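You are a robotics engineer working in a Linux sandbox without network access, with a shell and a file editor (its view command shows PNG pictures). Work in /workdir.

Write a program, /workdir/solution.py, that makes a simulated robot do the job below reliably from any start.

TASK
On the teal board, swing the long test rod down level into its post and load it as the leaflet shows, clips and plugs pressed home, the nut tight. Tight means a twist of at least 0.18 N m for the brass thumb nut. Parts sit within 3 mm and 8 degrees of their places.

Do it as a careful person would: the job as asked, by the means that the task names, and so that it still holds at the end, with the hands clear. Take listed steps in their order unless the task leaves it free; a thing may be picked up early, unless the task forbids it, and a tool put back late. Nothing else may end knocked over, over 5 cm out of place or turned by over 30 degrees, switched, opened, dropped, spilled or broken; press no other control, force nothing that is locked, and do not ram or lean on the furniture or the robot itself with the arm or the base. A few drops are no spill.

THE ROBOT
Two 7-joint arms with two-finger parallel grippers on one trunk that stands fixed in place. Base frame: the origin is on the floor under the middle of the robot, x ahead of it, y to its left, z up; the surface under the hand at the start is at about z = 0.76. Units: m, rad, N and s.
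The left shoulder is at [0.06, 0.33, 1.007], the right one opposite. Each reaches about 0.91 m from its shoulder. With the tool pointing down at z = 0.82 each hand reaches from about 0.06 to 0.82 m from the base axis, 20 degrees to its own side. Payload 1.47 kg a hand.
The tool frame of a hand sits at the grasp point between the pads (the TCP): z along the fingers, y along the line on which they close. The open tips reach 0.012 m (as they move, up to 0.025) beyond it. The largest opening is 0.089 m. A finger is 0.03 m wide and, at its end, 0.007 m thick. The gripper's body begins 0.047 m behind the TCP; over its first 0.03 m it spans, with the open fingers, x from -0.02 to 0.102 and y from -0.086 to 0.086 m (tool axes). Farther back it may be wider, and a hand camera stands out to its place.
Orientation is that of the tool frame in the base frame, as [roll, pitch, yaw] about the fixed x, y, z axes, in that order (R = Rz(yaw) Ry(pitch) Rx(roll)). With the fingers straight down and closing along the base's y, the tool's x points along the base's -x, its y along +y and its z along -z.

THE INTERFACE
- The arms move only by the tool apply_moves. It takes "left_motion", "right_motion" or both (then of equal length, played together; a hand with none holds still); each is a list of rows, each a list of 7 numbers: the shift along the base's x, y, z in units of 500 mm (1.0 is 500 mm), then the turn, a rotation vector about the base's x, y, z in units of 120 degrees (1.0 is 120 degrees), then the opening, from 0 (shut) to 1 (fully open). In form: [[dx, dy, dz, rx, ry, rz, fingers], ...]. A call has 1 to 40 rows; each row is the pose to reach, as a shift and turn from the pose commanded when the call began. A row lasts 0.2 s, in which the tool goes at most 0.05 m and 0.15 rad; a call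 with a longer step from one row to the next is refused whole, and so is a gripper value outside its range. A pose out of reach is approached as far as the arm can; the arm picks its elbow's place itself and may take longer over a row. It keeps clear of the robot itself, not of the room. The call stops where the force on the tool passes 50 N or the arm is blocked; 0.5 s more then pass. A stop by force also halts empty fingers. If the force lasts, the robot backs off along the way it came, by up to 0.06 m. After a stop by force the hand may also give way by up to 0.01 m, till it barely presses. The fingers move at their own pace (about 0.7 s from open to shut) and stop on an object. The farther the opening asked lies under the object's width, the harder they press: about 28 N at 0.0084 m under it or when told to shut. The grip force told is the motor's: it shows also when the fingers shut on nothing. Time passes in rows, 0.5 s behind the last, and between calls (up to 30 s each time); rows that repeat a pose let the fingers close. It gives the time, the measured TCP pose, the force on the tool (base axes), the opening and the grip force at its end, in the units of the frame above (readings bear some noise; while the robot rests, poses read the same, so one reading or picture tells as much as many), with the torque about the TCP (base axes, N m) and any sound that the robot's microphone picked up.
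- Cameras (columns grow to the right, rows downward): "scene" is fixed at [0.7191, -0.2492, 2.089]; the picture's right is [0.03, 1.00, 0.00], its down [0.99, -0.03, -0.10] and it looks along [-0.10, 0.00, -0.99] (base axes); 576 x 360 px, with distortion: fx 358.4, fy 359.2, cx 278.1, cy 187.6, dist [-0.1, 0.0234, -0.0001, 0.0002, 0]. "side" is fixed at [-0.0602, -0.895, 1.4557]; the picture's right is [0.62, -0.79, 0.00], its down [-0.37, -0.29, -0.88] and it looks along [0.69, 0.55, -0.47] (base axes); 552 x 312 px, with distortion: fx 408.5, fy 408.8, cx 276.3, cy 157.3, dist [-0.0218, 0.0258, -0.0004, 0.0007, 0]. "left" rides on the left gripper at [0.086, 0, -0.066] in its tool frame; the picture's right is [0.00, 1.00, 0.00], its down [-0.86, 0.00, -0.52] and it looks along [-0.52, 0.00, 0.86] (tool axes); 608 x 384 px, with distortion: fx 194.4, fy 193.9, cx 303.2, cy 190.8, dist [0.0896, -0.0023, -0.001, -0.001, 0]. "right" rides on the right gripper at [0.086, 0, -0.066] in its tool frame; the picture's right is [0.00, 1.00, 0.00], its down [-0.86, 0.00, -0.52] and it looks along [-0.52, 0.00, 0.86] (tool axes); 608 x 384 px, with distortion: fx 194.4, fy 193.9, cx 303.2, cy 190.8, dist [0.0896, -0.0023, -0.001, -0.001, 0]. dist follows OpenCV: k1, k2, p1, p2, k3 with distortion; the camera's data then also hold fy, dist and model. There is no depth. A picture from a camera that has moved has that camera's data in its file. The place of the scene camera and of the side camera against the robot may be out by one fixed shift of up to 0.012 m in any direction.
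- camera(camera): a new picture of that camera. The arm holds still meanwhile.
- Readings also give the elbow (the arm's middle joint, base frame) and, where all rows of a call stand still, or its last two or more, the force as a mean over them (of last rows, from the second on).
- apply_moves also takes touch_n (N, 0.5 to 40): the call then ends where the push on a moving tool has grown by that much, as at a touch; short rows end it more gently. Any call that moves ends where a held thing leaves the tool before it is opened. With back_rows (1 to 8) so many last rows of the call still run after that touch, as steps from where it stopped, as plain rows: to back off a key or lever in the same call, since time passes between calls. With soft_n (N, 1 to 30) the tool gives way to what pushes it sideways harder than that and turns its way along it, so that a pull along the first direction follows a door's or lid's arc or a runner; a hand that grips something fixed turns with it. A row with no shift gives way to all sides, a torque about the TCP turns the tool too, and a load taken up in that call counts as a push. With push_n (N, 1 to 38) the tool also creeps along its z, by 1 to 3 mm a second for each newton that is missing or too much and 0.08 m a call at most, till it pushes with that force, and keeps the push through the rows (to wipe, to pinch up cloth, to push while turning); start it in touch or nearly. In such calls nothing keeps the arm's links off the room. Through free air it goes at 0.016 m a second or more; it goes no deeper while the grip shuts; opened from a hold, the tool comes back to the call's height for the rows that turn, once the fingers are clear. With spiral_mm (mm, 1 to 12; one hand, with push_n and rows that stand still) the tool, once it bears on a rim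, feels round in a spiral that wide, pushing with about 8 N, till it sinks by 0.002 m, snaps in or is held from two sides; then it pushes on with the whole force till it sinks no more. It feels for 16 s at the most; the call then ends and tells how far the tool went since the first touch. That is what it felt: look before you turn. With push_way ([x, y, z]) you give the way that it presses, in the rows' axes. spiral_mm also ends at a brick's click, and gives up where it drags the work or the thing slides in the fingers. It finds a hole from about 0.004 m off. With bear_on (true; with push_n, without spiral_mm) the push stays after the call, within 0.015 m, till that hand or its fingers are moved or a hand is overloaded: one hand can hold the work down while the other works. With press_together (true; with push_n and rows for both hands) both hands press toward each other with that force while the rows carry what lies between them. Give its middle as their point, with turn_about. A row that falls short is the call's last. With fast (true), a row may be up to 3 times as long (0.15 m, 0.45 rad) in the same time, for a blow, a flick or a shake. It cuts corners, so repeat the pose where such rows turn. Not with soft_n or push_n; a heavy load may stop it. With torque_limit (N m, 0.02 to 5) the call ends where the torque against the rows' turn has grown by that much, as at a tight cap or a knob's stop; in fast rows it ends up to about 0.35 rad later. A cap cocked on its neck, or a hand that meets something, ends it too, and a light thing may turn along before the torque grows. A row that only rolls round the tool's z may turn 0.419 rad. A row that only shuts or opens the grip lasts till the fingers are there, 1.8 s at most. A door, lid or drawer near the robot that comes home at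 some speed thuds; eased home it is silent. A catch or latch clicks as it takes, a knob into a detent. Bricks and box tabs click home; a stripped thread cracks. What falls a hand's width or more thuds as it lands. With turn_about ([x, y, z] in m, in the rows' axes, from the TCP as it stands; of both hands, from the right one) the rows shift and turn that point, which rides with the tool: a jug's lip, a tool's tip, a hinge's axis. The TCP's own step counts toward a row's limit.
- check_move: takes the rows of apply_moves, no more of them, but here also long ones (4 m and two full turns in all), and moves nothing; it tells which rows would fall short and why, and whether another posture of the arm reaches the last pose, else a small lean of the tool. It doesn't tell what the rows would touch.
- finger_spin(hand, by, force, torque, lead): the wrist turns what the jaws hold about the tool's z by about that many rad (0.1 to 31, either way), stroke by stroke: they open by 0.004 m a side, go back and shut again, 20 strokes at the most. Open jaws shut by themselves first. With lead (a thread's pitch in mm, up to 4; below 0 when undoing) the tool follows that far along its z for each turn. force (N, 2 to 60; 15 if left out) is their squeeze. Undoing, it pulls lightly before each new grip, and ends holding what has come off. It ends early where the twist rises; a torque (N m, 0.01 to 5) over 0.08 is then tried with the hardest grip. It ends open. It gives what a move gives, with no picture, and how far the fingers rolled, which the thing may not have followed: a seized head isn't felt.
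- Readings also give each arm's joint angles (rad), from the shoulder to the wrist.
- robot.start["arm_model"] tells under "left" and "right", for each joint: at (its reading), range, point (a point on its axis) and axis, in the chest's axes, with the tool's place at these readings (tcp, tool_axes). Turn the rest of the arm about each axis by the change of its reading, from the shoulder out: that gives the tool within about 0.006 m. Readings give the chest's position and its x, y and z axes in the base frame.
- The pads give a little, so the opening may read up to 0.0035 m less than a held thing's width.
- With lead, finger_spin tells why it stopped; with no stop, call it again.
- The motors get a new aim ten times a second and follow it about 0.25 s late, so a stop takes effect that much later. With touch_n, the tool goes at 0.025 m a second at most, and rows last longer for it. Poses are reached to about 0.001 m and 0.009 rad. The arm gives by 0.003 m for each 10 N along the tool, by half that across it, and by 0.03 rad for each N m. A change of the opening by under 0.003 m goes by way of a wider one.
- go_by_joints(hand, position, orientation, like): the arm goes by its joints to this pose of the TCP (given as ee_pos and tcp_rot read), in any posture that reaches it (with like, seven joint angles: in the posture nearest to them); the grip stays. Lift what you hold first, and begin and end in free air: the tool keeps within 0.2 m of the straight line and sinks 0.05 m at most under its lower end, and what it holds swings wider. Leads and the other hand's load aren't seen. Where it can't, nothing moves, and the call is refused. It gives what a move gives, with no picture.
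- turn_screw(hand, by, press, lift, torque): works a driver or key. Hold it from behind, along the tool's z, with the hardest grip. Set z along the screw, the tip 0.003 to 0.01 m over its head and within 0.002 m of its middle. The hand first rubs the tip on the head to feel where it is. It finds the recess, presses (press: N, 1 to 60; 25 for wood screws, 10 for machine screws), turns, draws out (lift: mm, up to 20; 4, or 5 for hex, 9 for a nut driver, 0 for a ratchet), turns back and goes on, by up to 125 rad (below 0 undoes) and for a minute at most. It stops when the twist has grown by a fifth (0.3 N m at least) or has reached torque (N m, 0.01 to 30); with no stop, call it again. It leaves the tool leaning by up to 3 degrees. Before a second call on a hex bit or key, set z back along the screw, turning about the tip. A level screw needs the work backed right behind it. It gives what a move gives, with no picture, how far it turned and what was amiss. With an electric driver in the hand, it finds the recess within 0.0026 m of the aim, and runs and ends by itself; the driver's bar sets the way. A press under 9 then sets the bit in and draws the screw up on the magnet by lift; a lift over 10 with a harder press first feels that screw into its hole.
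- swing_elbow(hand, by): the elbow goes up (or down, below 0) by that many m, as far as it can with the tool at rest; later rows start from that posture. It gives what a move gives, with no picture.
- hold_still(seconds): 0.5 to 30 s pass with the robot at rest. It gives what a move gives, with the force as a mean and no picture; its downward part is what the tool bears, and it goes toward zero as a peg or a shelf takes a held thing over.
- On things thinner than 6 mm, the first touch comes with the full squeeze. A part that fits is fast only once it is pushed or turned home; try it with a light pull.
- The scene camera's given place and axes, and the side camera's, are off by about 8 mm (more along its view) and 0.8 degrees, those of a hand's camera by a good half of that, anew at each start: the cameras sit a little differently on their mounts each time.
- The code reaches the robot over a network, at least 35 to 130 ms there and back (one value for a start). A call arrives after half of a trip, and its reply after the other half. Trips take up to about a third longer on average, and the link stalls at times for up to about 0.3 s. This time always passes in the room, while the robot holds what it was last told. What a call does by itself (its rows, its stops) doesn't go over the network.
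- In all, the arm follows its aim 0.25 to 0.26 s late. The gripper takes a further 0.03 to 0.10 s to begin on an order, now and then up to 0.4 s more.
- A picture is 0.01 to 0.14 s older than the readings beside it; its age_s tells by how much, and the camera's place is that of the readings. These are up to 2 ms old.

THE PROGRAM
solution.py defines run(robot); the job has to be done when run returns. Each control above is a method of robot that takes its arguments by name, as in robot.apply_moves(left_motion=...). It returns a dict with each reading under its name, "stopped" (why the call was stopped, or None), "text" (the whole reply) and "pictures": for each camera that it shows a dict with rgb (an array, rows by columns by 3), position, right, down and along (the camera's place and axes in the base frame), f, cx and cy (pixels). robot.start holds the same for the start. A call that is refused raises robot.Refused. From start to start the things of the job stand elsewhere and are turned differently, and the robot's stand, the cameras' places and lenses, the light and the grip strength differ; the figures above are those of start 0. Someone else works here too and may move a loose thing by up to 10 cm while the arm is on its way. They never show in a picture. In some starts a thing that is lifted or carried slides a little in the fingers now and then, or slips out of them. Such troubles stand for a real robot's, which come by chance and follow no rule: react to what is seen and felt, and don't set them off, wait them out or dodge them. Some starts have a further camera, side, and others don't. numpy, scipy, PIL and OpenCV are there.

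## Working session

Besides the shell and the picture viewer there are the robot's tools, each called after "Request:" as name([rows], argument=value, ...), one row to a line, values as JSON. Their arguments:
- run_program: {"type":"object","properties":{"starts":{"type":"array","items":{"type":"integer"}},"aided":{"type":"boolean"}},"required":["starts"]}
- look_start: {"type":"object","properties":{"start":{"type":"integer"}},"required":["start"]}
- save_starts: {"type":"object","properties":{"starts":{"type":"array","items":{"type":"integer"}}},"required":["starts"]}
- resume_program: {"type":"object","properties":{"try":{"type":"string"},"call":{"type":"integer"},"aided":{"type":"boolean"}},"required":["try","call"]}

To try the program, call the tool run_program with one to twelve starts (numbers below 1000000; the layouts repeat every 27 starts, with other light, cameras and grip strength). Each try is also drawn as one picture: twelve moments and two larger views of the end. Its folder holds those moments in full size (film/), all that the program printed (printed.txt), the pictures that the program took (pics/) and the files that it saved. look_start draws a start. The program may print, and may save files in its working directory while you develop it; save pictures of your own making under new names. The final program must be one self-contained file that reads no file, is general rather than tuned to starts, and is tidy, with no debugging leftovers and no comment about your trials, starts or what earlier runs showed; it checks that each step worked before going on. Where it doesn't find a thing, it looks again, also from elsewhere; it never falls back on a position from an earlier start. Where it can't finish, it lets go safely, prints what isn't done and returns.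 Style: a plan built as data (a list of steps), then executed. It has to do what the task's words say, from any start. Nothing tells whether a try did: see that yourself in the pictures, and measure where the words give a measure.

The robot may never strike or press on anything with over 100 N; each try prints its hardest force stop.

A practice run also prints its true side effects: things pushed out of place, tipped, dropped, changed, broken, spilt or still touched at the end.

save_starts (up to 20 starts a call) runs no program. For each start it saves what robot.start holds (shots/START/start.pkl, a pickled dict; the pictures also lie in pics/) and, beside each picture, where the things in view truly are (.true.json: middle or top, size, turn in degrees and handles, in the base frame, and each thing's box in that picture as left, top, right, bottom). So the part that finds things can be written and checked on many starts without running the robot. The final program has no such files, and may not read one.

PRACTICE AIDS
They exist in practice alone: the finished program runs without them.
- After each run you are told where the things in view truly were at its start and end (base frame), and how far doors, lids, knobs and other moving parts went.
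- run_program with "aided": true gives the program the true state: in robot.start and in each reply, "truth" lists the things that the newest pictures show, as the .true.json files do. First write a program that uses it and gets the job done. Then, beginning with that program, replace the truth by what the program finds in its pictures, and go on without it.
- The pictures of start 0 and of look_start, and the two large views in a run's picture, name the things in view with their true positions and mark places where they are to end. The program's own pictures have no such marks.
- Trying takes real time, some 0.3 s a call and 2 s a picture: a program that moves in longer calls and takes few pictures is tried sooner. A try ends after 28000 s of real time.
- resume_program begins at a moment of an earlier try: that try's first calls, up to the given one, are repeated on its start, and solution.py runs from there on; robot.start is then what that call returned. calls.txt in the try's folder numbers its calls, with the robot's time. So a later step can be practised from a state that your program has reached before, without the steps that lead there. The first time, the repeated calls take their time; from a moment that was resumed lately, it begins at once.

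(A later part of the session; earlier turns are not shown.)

Request:
run_program(starts=[262,263,264,265,266,267,268,269,270,271])

```text
start 262: the program ran to its end; ended at 1686 s after 698 calls; force stops 0; side effects: none; picture: runs/042_start262/film.png
truly, at the start (base frame, m): large test weight middle [0.507, 0.205, 0.778], turned -170.0 degrees; medium test weight middle [0.343, -0.096, 0.773], turned 138.0 degrees; small test weight middle [0.345, 0.208, 0.772], turned -1.0 degrees; forked rest post middle [0.525, -0.34, 0.814], turned -90.0 degrees; weight saddle middle [0.687, -0.011, 0.771], turned -93.0 degrees; brass thumb nut middle [0.419, -0.374, 0.779], turned -71.0 degrees; clip-on bubble level middle [0.539, -0.432, 0.768], turned -70.0 degrees; power link plug middle [0.632, -0.271, 0.779], turned -110.0 degrees; long test rod middle [0.515, -0.13, 0.977], turned to 54.8 degrees (shut 0.0, open 55.0); torque stand middle [0.53, -0.08, 0.882], turned -90.0 degrees; torque test kit board middle [0.495, -0.08, 0.775], turned -90.0 degrees; red motor switch middle [0.688, -0.311, 0.878], turned to 12.0 degrees (shut -12.0, open 12.0); black switch box middle [0.688, -0.31, 0.865], turned -90.0 degrees; red battery lead middle [0.743, -0.15, 0.88]
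truly, at the end (base frame, m): large test weight middle [0.515, 0.065, 0.879], turned 152.0 degrees; medium test weight middle [0.515, 0.065, 0.891], turned 100.0 degrees; small test weight middle [0.515, 0.065, 0.901], turned -151.0 degrees; forked rest post middle [0.515, -0.005, 0.82], turned 90.0 degrees; weight saddle middle [0.515, 0.065, 0.884], turned 90.0 degrees; brass thumb nut middle [0.515, 0.065, 0.913], turned -13.0 degrees; clip-on bubble level middle [0.515, -0.075, 0.868], turned 90.0 degrees; power link plug middle [0.475, -0.246, 0.798], turned 91.0 degrees
truly, parts that move: long test rod turns from 0 (shut) to 55 (open) degrees: 54.8 at the start, -0.1 to 54.8 on the way, -0.1 at the end; red motor switch turns from -12 (shut) to 12 (open) degrees: 12 at the start, 12 to 12 on the way, 12 at the end; yellow pointer turns from 0 (shut) to 140 (open) degrees: 97 at the start, 97 to 97 on the way, 97 at the end
done: find the board and the parts
done: press the rest post into its socket
done: swing the rod down into the post
done: clip the bubble level onto the rod
done: clip the saddle onto the rod's end
done: put the large weight on the saddle
done: put the medium weight on it
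done: put the small weight on it
done: put the thumb nut on the pin
done: tighten the thumb nut
done: press the power plug into its socket
done: take the hands clear

start 263: the program ran to its end; ended at 1173 s after 447 calls; force stops 0; side effects: none; picture: runs/042_start263/film.png
truly, at the start (base frame, m): large test weight middle [0.378, -0.001, 0.778], turned 103.0 degrees; medium test weight middle [0.518, 0.244, 0.777], turned -38.0 degrees; small test weight middle [0.41, -0.11, 0.777], turned 117.0 degrees; forked rest post middle [0.525, -0.34, 0.814], turned -90.0 degrees; weight saddle middle [0.436, 0.143, 0.807], turned -174.0 degrees; brass thumb nut middle [0.605, -0.347, 0.779], turned -81.0 degrees; clip-on bubble level middle [0.366, -0.173, 0.786], turned -16.0 degrees; power link plug middle [0.39, -0.358, 0.778], turned 38.0 degrees; long test rod middle [0.515, -0.13, 0.977], turned to 54.8 degrees (shut 0.0, open 55.0); torque stand middle [0.53, -0.08, 0.882], turned -90.0 degrees; torque test kit board middle [0.495, -0.08, 0.775], turned -90.0 degrees; red motor switch middle [0.688, -0.311, 0.878], turned to 12.0 degrees (shut -12.0, open 12.0); black switch box middle [0.688, -0.31, 0.865], turned -90.0 degrees; red battery lead middle [0.743, -0.15, 0.88]; red crocodile clip middle [0.808, -0.178, 0.963], turned -85.0 degrees; red supply lead middle [0.7, -0.45, 0.861]
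truly, at the end (base frame, m): large test weight middle [0.514, 0.065, 0.879], turned 61.0 degrees; medium test weight middle [0.514, 0.064, 0.891], turned -32.0 degrees; small test weight middle [0.515, 0.064, 0.901], turned -104.0 degrees; forked rest post middle [0.515, -0.005, 0.82], turned 90.0 degrees; weight saddle middle [0.515, 0.065, 0.884], turned 90.0 degrees; brass thumb nut middle [0.515, 0.065, 0.913], turned 32.0 degrees; clip-on bubble level middle [0.515, -0.075, 0.868], turned 90.0 degrees; power link plug middle [0.475, -0.246, 0.798], turned 90.0 degrees
truly, parts that move: long test rod turns from 0 (shut) to 55 (open) degrees: 54.8 at the start, -0.1 to 54.8 on the way, -0.1 at the end; red motor switch turns from -12 (shut) to 12 (open) degrees: 12 at the start, 12 to 12 on the way, 12 at the end; yellow pointer turns from 0 (shut) to 140 (open) degrees: 97 at the start, 97 to 97 on the way, 97 at the end
done: find the board and the parts
done: press the rest post into its socket
done: swing the rod down into the post
done: clip the bubble level onto the rod
done: clip the saddle onto the rod's end
done: put the large weight on the saddle
done: put the medium weight on it
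done: put the small weight on it
done: put the thumb nut on the pin
done: tighten the thumb nut
done: press the power plug into its socket
done: take the hands clear

start 264: the program ran to its end; ended at 1231 s after 499 calls; force stops 0; side effects: none; picture: runs/042_start264/film.png
truly, at the start (base frame, m): large test weight middle [0.422, 0.229, 0.778], turned 27.0 degrees; medium test weight middle [0.406, 0.007, 0.777], turned -140.0 degrees; small test weight middle [0.399, 0.152, 0.773], turned 43.0 degrees; forked rest post middle [0.575, -0.34, 0.814], turned -90.0 degrees; weight saddle middle [0.681, -0.102, 0.807], turned 82.0 degrees; brass thumb nut middle [0.612, -0.389, 0.779], turned 41.0 degrees; clip-on bubble level middle [0.524, -0.352, 0.786], turned 50.0 degrees; power link plug middle [0.453, -0.141, 0.778], turned 68.0 degrees; long test rod middle [0.565, -0.13, 0.977], turned to 54.8 degrees (shut 0.0, open 55.0); torque test kit board middle [0.545, -0.08, 0.775], turned -90.0 degrees; torque stand middle [0.58, -0.08, 0.882], turned -90.0 degrees
truly, at the end (base frame, m): large test weight middle [0.565, 0.064, 0.879], turned -31.0 degrees; medium test weight middle [0.565, 0.065, 0.891], turned -40.0 degrees; small test weight middle [0.566, 0.065, 0.901], turned 86.0 degrees; forked rest post middle [0.565, -0.005, 0.82], turned 90.0 degrees; brass thumb nut middle [0.565, 0.065, 0.913], turned 151.0 degrees; clip-on bubble level middle [0.565, -0.075, 0.868], turned -90.0 degrees; power link plug middle [0.525, -0.246, 0.799], turned 92.0 degrees
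truly, parts that move: long test rod turns from 0 (shut) to 55 (open) degrees: 54.8 at the start, -0.1 to 54.8 on the way, -0.1 at the end; red motor switch turns from -12 (shut) to 12 (open) degrees: 12 at the start, 12 to 12 on the way, 12 at the end; yellow pointer turns from 0 (shut) to 140 (open) degrees: 97 at the start, 97 to 97 on the way, 97 at the end
done: find the board and the parts
done: press the rest post into its socket
done: swing the rod down into the post
done: clip the bubble level onto the rod
done: clip the saddle onto the rod's end
done: put the large weight on the saddle
done: put the medium weight on it
done: put the small weight on it
done: put the thumb nut on the pin
done: tighten the thumb nut
done: press the power plug into its socket
done: take the hands clear

start 265: the program ran to its end; ended at 1583 s after 621 calls; force stops 0; side effects: none; picture: runs/042_start265/film.png
truly, at the start (base frame, m): large test weight middle [0.531, 0.287, 0.766], turned -27.0 degrees; medium test weight middle [0.684, 0.262, 0.773], turned -40.0 degrees; small test weight middle [0.485, 0.191, 0.777], turned -51.0 degrees; forked rest post middle [0.625, -0.34, 0.814], turned -90.0 degrees; weight saddle middle [0.678, 0.151, 0.807], turned 42.0 degrees; brass thumb nut middle [0.701, -0.304, 0.779], turned 179.0 degrees; clip-on bubble level middle [0.623, -0.434, 0.774], turned -112.0 degrees; power link plug middle [0.58, -0.374, 0.778], turned 115.0 degrees
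truly, at the end (base frame, m): large test weight middle [0.615, 0.066, 0.879], turned 20.0 degrees; medium test weight middle [0.615, 0.065, 0.891], turned -157.0 degrees; small test weight middle [0.615, 0.065, 0.901], turned -94.0 degrees; forked rest post middle [0.615, -0.005, 0.82], turned -89.0 degrees; weight saddle middle [0.615, 0.065, 0.884], turned 90.0 degrees; brass thumb nut middle [0.615, 0.065, 0.913], turned -77.0 degrees; clip-on bubble level middle [0.615, -0.075, 0.868], turned 90.0 degrees; power link plug middle [0.575, -0.245, 0.799], turned 91.0 degrees
truly, parts that move: long test rod turns from 0 (shut) to 55 (open) degrees: 54.8 at the start, -0.1 to 54.8 on the way, -0.1 at the end; red motor switch turns from -12 (shut) to 12 (open) degrees: 12 at the start, 12 to 12 on the way, 12 at the end; yellow pointer turns from 0 (shut) to 140 (open) degrees: 97 at the start, 97 to 97 on the way, 97 at the end
done: find the board and the parts
done: press the rest post into its socket
done: swing the rod down into the post
done: clip the bubble level onto the rod
done: clip the saddle onto the rod's end
done: put the large weight on the saddle
done: put the medium weight on it
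done: put the small weight on it
trouble (put the thumb nut on the pin): the thumb nut slipped out of the fingers
trouble (put the thumb nut on the pin): the thumb nut slipped out of the fingers
done: put the thumb nut on the pin
done: tighten the thumb nut
trouble (press the power plug into its socket): the power plug slipped out of the fingers
trouble (press the power plug into its socket): the power plug slipped out of the fingers
trouble (press the power plug into its socket): the power plug slipped out of the fingers
done: press the power plug into its socket
done: take the hands clear

start 266: the program ran to its end; ended at 1317 s after 463 calls; force stops 0; side effects: none; picture: runs/042_start266/film.png
truly, at the start (base frame, m): large test weight middle [0.351, 0.32, 0.777], turned 78.0 degrees; medium test weight middle [0.543, 0.372, 0.777], turned -57.0 degrees; small test weight middle [0.378, 0.224, 0.777], turned 31.0 degrees; forked rest post middle [0.525, -0.19, 0.814], turned -90.0 degrees; weight saddle middle [0.618, 0.334, 0.807], turned 155.0 degrees; brass thumb nut middle [0.365, 0.025, 0.779], turned -65.0 degrees; clip-on bubble level middle [0.622, -0.201, 0.786], turned 125.0 degrees; power link plug middle [0.492, -0.201, 0.778], turned 116.0 degrees; long test rod middle [0.515, 0.02, 0.977], turned to 54.8 degrees (shut 0.0, open 55.0); torque stand middle [0.53, 0.07, 0.882], turned -90.0 degrees; torque test kit board middle [0.495, 0.07, 0.775], turned -90.0 degrees; red motor switch middle [0.688, -0.161, 0.878], turned to 12.0 degrees (shut -12.0, open 12.0); black switch box middle [0.688, -0.16, 0.865], turned -90.0 degrees; red battery lead middle [0.743, 0.0, 0.88]
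truly, at the end (base frame, m): large test weight middle [0.515, 0.214, 0.879], turned -18.0 degrees; medium test weight middle [0.515, 0.214, 0.891], turned -78.0 degrees; small test weight middle [0.516, 0.215, 0.901], turned 135.0 degrees; forked rest post middle [0.515, 0.145, 0.82], turned -90.0 degrees; weight saddle middle [0.515, 0.215, 0.884], turned 90.0 degrees; brass thumb nut middle [0.515, 0.215, 0.913], turned -2.0 degrees; clip-on bubble level middle [0.515, 0.075, 0.868], turned 90.0 degrees; power link plug middle [0.475, -0.096, 0.798], turned 91.0 degrees
truly, parts that move: long test rod turns from 0 (shut) to 55 (open) degrees: 54.8 at the start, -0.1 to 54.8 on the way, -0.1 at the end; red motor switch turns from -12 (shut) to 12 (open) degrees: 12 at the start, 12 to 12 on the way, 12 at the end; yellow pointer turns from 0 (shut) to 140 (open) degrees: 97 at the start, 97 to 97 on the way, 97 at the end
done: find the board and the parts
done: press the rest post into its socket
done: swing the rod down into the post
done: clip the bubble level onto the rod
done: clip the saddle onto the rod's end
done: put the large weight on the saddle
done: put the medium weight on it
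done: put the small weight on it
done: put the thumb nut on the pin
done: tighten the thumb nut
done: press the power plug into its socket
done: take the hands clear

start 267: the program ran to its end; ended at 1476 s after 559 calls; force stops 0; side effects: none; picture: runs/042_start267/film.png
truly, at the start (base frame, m): large test weight middle [0.679, 0.261, 0.774], turned -82.0 degrees; medium test weight middle [0.469, 0.164, 0.777], turned -32.0 degrees; small test weight middle [0.521, -0.213, 0.777], turned -94.0 degrees; forked rest post middle [0.625, -0.34, 0.814], turned -90.0 degrees; weight saddle middle [0.553, 0.245, 0.807], turned 163.0 degrees; brass thumb nut middle [0.744, -0.063, 0.772], turned -134.0 degrees; clip-on bubble level middle [0.501, -0.074, 0.786], turned 53.0 degrees; power link plug middle [0.696, -0.35, 0.778], turned -94.0 degrees; long test rod middle [0.615, -0.13, 0.977], turned to 54.8 degrees (shut 0.0, open 55.0); torque stand middle [0.63, -0.08, 0.882], turned -90.0 degrees
truly, at the end (base frame, m): large test weight middle [0.615, 0.065, 0.879], turned 120.0 degrees; medium test weight middle [0.614, 0.065, 0.891], turned -152.0 degrees; small test weight middle [0.615, 0.065, 0.901], turned 28.0 degrees; forked rest post middle [0.615, -0.005, 0.82], turned -90.0 degrees; weight saddle middle [0.615, 0.065, 0.884], turned 90.0 degrees; brass thumb nut middle [0.615, 0.065, 0.913], turned -100.0 degrees; clip-on bubble level middle [0.615, -0.075, 0.868], turned -90.0 degrees; power link plug middle [0.575, -0.246, 0.799], turned 91.0 degrees
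truly, parts that move: long test rod turns from 0 (shut) to 55 (open) degrees: 54.8 at the start, -0.1 to 54.8 on the way, -0.1 at the end; red motor switch turns from -12 (shut) to 12 (open) degrees: 12 at the start, 12 to 12 on the way, 12 at the end; yellow pointer turns from 0 (shut) to 140 (open) degrees: 97 at the start, 97 to 97 on the way, 97 at the end
done: find the board and the parts
done: press the rest post into its socket
done: swing the rod down into the post
done: clip the bubble level onto the rod
done: clip the saddle onto the rod's end
done: put the large weight on the saddle
done: put the medium weight on it
done: put the small weight on it
done: put the thumb nut on the pin
done: tighten the thumb nut
done: press the power plug into its socket
done: take the hands clear

start 268: the program ran to its end; ended at 1225 s after 475 calls; force stops 0; side effects: none; picture: runs/042_start268/film.png
truly, at the start (base frame, m): large test weight middle [0.523, 0.246, 0.766], turned -71.0 degrees; medium test weight middle [0.346, -0.045, 0.773], turned -104.0 degrees; small test weight middle [0.401, 0.069, 0.777], turned -23.0 degrees; forked rest post middle [0.525, -0.39, 0.814], turned -90.0 degrees; weight saddle middle [0.625, 0.155, 0.807], turned 16.0 degrees; brass thumb nut middle [0.553, -0.477, 0.767], turned 163.0 degrees; clip-on bubble level middle [0.352, -0.477, 0.768], turned -3.0 degrees; power link plug middle [0.558, -0.438, 0.778], turned -18.0 degrees; long test rod middle [0.515, -0.18, 0.977], turned to 54.8 degrees (shut 0.0, open 55.0); torque stand middle [0.53, -0.13, 0.882], turned -90.0 degrees; torque test kit board middle [0.495, -0.13, 0.775], turned -90.0 degrees
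truly, at the end (base frame, m): large test weight middle [0.515, 0.014, 0.879], turned 137.0 degrees; medium test weight middle [0.514, 0.014, 0.891], turned -149.0 degrees; small test weight middle [0.515, 0.015, 0.901], turned 8.0 degrees; forked rest post middle [0.515, -0.055, 0.82], turned 90.0 degrees; weight saddle middle [0.515, 0.015, 0.884], turned 90.0 degrees; brass thumb nut middle [0.515, 0.015, 0.913], turned 89.0 degrees; clip-on bubble level middle [0.515, -0.125, 0.868], turned 90.0 degrees; power link plug middle [0.475, -0.296, 0.799], turned 91.0 degrees
truly, parts that move: long test rod turns from 0 (shut) to 55 (open) degrees: 54.8 at the start, -0.1 to 54.8 on the way, -0.1 at the end; red motor switch turns from -12 (shut) to 12 (open) degrees: 12 at the start, 12 to 12 on the way, 12 at the end; yellow pointer turns from 0 (shut) to 140 (open) degrees: 97 at the start, 97 to 97 on the way, 97 at the end
done: find the board and the parts
done: press the rest post into its socket
done: swing the rod down into the post
done: clip the bubble level onto the rod
done: clip the saddle onto the rod's end
done: put the large weight on the saddle
done: put the medium weight on it
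done: put the small weight on it
done: put the thumb nut on the pin
done: tighten the thumb nut
done: press the power plug into its socket
done: take the hands clear

start 269: the program ran to its end; ended at 1356 s after 497 calls; force stops 0; side effects: none; picture: runs/042_start269/film.png
truly, at the start (base frame, m): large test weight middle [0.454, 0.346, 0.778], turned 171.0 degrees; medium test weight middle [0.432, 0.276, 0.777], turned 96.0 degrees; small test weight middle [0.441, 0.111, 0.777], turned -56.0 degrees; forked rest post middle [0.575, -0.19, 0.814], turned -90.0 degrees; weight saddle middle [0.54, 0.308, 0.807], turned -52.0 degrees; brass thumb nut middle [0.447, -0.248, 0.779], turned 27.0 degrees; clip-on bubble level middle [0.392, -0.231, 0.774], turned -48.0 degrees; power link plug middle [0.655, -0.201, 0.778], turned 19.0 degrees; long test rod middle [0.565, 0.02, 0.977], turned to 54.8 degrees (shut 0.0, open 55.0); torque stand middle [0.58, 0.07, 0.882], turned -90.0 degrees; torque test kit board middle [0.545, 0.07, 0.775], turned -90.0 degrees; red motor switch middle [0.738, -0.161, 0.878], turned to 12.0 degrees (shut -12.0, open 12.0); black switch box middle [0.738, -0.16, 0.865], turned -90.0 degrees
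truly, at the end (base frame, m): large test weight middle [0.565, 0.215, 0.879], turned 35.0 degrees; medium test weight middle [0.566, 0.215, 0.891], turned -48.0 degrees; small test weight middle [0.565, 0.215, 0.901], turned -19.0 degrees; forked rest post middle [0.565, 0.145, 0.82], turned -90.0 degrees; weight saddle middle [0.565, 0.215, 0.884], turned 90.0 degrees; brass thumb nut middle [0.565, 0.215, 0.913], turned 88.0 degrees; clip-on bubble level middle [0.565, 0.075, 0.868], turned -90.0 degrees; power link plug middle [0.525, -0.096, 0.798], turned 90.0 degrees
truly, parts that move: long test rod turns from 0 (shut) to 55 (open) degrees: 54.8 at the start, -0.1 to 54.8 on the way, -0.1 at the end; red motor switch turns from -12 (shut) to 12 (open) degrees: 12 at the start, 12 to 12 on the way, 12 at the end; yellow pointer turns from 0 (shut) to 140 (open) degrees: 97 at the start, 97 to 97 on the way, 97 at the end
done: find the board and the parts
done: press the rest post into its socket
done: swing the rod down into the post
done: clip the bubble level onto the rod
done: clip the saddle onto the rod's end
done: put the large weight on the saddle
done: put the medium weight on it
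done: put the small weight on it
done: put the thumb nut on the pin
done: tighten the thumb nut
done: press the power plug into its socket
done: take the hands clear

start 270: the program ran to its end; ended at 1208 s after 432 calls; force stops 0; side effects: none; picture: runs/042_start270/film.png
truly, at the start (base frame, m): large test weight middle [0.422, -0.043, 0.778], turned -34.0 degrees; medium test weight middle [0.667, 0.25, 0.777], turned -117.0 degrees; small test weight middle [0.58, 0.297, 0.777], turned 148.0 degrees; forked rest post middle [0.575, -0.29, 0.814], turned -90.0 degrees; weight saddle middle [0.627, 0.317, 0.795], turned -97.0 degrees; brass thumb nut middle [0.393, -0.202, 0.77], turned -124.0 degrees; clip-on bubble level middle [0.609, -0.314, 0.786], turned -77.0 degrees; power link plug middle [0.406, -0.307, 0.778], turned 150.0 degrees; long test rod middle [0.565, -0.08, 0.977], turned to 54.8 degrees (shut 0.0, open 55.0); torque stand middle [0.58, -0.03, 0.882], turned -90.0 degrees
truly, at the end (base frame, m): large test weight middle [0.564, 0.115, 0.879], turned -152.0 degrees; medium test weight middle [0.565, 0.114, 0.891], turned -81.0 degrees; small test weight middle [0.565, 0.114, 0.901], turned 28.0 degrees; forked rest post middle [0.565, 0.045, 0.82], turned -90.0 degrees; weight saddle middle [0.565, 0.115, 0.884], turned -90.0 degrees; brass thumb nut middle [0.565, 0.115, 0.913], turned 10.0 degrees; clip-on bubble level middle [0.565, -0.025, 0.868], turned 90.0 degrees; power link plug middle [0.525, -0.196, 0.799], turned 91.0 degrees
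truly, parts that move: long test rod turns from 0 (shut) to 55 (open) degrees: 54.8 at the start, -0.1 to 54.8 on the way, -0.1 at the end; red motor switch turns from -12 (shut) to 12 (open) degrees: 12 at the start, 12 to 12 on the way, 12 at the end; yellow pointer turns from 0 (shut) to 140 (open) degrees: 97 at the start, 97 to 97 on the way, 97 at the end
done: find the board and the parts
done: press the rest post into its socket
done: swing the rod down into the post
done: clip the bubble level onto the rod
done: clip the saddle onto the rod's end
done: put the large weight on the saddle
done: put the medium weight on it
done: put the small weight on it
done: put the thumb nut on the pin
done: tighten the thumb nut
done: press the power plug into its socket
done: take the hands clear

start 271: the program ran to its end; ended at 1494 s after 591 calls; force stops 0; side effects: none; picture: runs/042_start271/film.png
truly, at the start (base frame, m): large test weight middle [0.534, 0.29, 0.778], turned -13.0 degrees; medium test weight middle [0.453, 0.334, 0.765], turned 63.0 degrees; small test weight middle [0.416, -0.032, 0.777], turned 85.0 degrees; forked rest post middle [0.525, -0.29, 0.814], turned -90.0 degrees; weight saddle middle [0.631, 0.199, 0.807], turned 76.0 degrees; brass thumb nut middle [0.346, 0.114, 0.772], turned -112.0 degrees; clip-on bubble level middle [0.61, -0.312, 0.786], turned -14.0 degrees; power link plug middle [0.534, -0.379, 0.774], turned 141.0 degrees; long test rod middle [0.515, -0.08, 0.977], turned to 54.8 degrees (shut 0.0, open 55.0); torque stand middle [0.53, -0.03, 0.882], turned -90.0 degrees; torque test kit board middle [0.495, -0.03, 0.775], turned -90.0 degrees; red motor switch middle [0.688, -0.261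, 0.878], turned to 12.0 degrees (shut -12.0, open 12.0); black switch box middle [0.688, -0.26, 0.865], turned -90.0 degrees
truly, at the end (base frame, m): large test weight middle [0.515, 0.115, 0.879], turned -150.0 degrees; medium test weight middle [0.514, 0.114, 0.891], turned -61.0 degrees; small test weight middle [0.515, 0.114, 0.901], turned -167.0 degrees; forked rest post middle [0.515, 0.045, 0.82], turned -90.0 degrees; weight saddle middle [0.515, 0.115, 0.884], turned 90.0 degrees; brass thumb nut middle [0.515, 0.115, 0.913], turned 80.0 degrees; clip-on bubble level middle [0.515, -0.025, 0.868], turned -90.0 degrees; power link plug middle [0.475, -0.196, 0.798], turned -88.0 degrees
truly, parts that move: long test rod turns from 0 (shut) to 55 (open) degrees: 54.8 at the start, -0.1 to 54.8 on the way, -0.1 at the end; red motor switch turns from -12 (shut) to 12 (open) degrees: 12 at the start, 12 to 12 on the way, 12 at the end; yellow pointer turns from 0 (shut) to 140 (open) degrees: 97 at the start, 97 to 97 on the way, 97 at the end
done: find the board and the parts
trouble (press the rest post into its socket): the rest post slipped out of the fingers
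done: press the rest post into its socket
done: swing the rod down into the post
done: clip the bubble level onto the rod
done: clip the saddle onto the rod's end
done: put the large weight on the saddle
done: put the medium weight on it
trouble (put the small weight on it): the small weight slipped out of the fingers
done: put the small weight on it
done: put the thumb nut on the pin
done: tighten the thumb nut
trouble (press the power plug into its socket): the power plug slipped out of the fingers
done: press the power plug into its socket
done: take the hands clear
```

View /workdir/runs/042_start264/film.png

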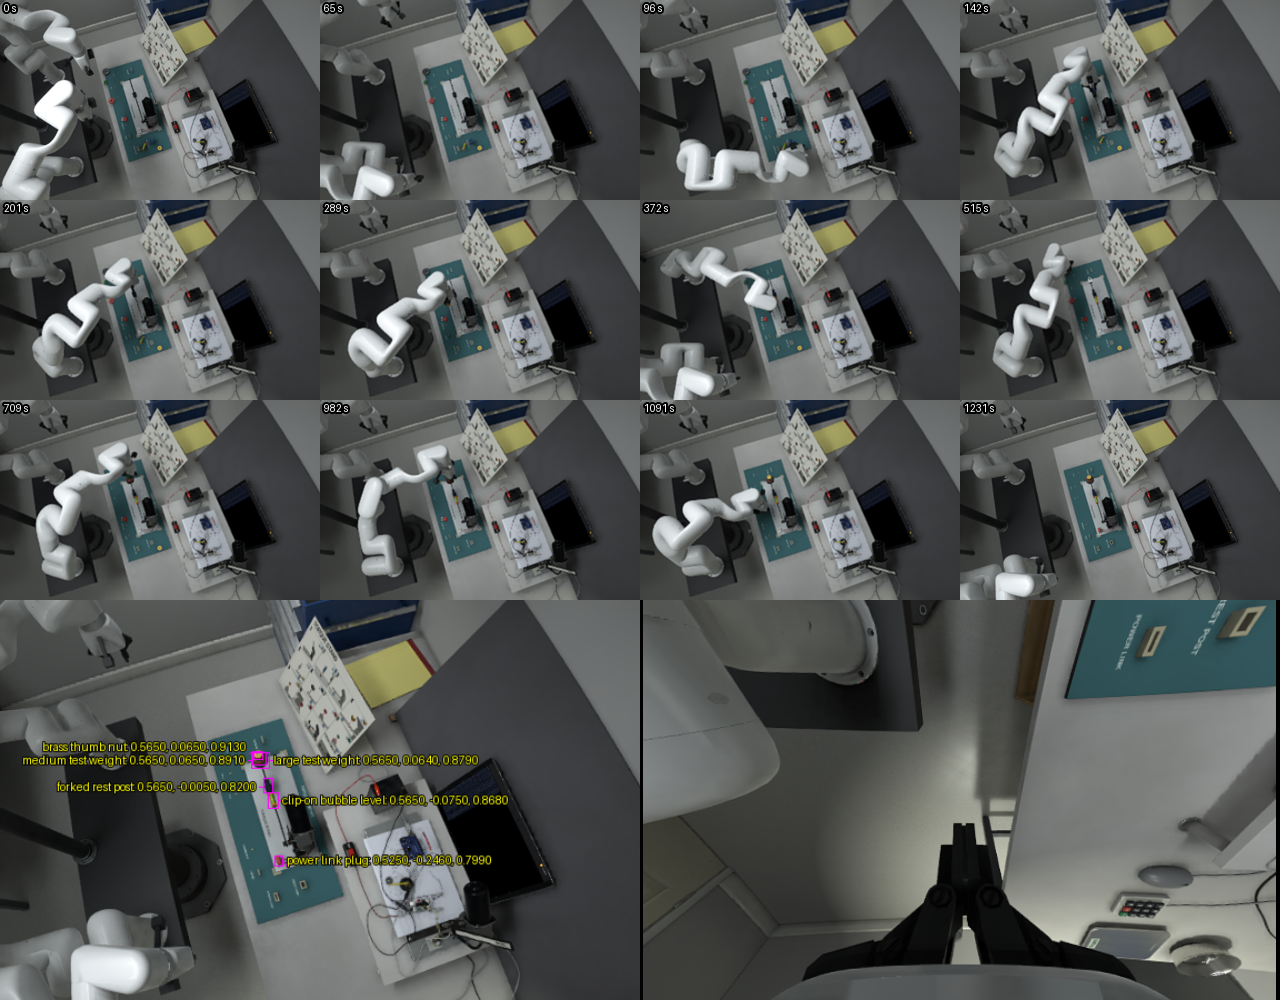

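```bash
cd /workdir; cmp solution.py runs/042_start262/solution.py && cmp solution.py dev/sol_042.py && echo same; grep -n "open(\|pickle\|truth\|debug\|DEV\|TODO\|np.load\|imread\|imwrite" solution.py; grep -n "#" solution.py; head -30 solution.py
```

```text
same
25:# ---------------------------------------------------------------- poses and boxes
140:# ---------------------------------------------------------------- the robot
470:# ---------------------------------------------------------------- models and pictures
748:# ---------------------------------------------------------------- the kit
749:# Sizes are in mm. The board's frame has its origin on the floor under the board's middle, and x away from the robot.
870:# ---------------------------------------------------------------- finding parts in pictures
1148:# ---------------------------------------------------------------- finding the board
1203:# ---------------------------------------------------------------- looking at the bench
1459:# ---------------------------------------------------------------- choosing grasps
1822:# ---------------------------------------------------------------- doing the work
"""Sets up the torque test stand on the teal board as its leaflet shows.

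The hand cameras find the board and the loose parts by fitting models of them to the edges in the pictures. Grasps and
paths are planned among boxes that stand for the kit and the things round it. PLAN, at the end, lists the steps.
"""
import contextlib
import functools
import itertools
import re

import cv2
import numpy as np
from scipy import ndimage
from scipy.spatial.transform import Rotation

MM = 0.001
X, Y, Z = np.eye(3)
TABLE, BOARD_TOP = 0.760, 0.772


class Trouble(Exception):
    """A step did not work out; it may be tried again."""


# ---------------------------------------------------------------- poses and boxes

def unit(v):
    v = np.asarray(v, float)
    return v / np.linalg.norm(v, axis=-1, keepdims=True)
```

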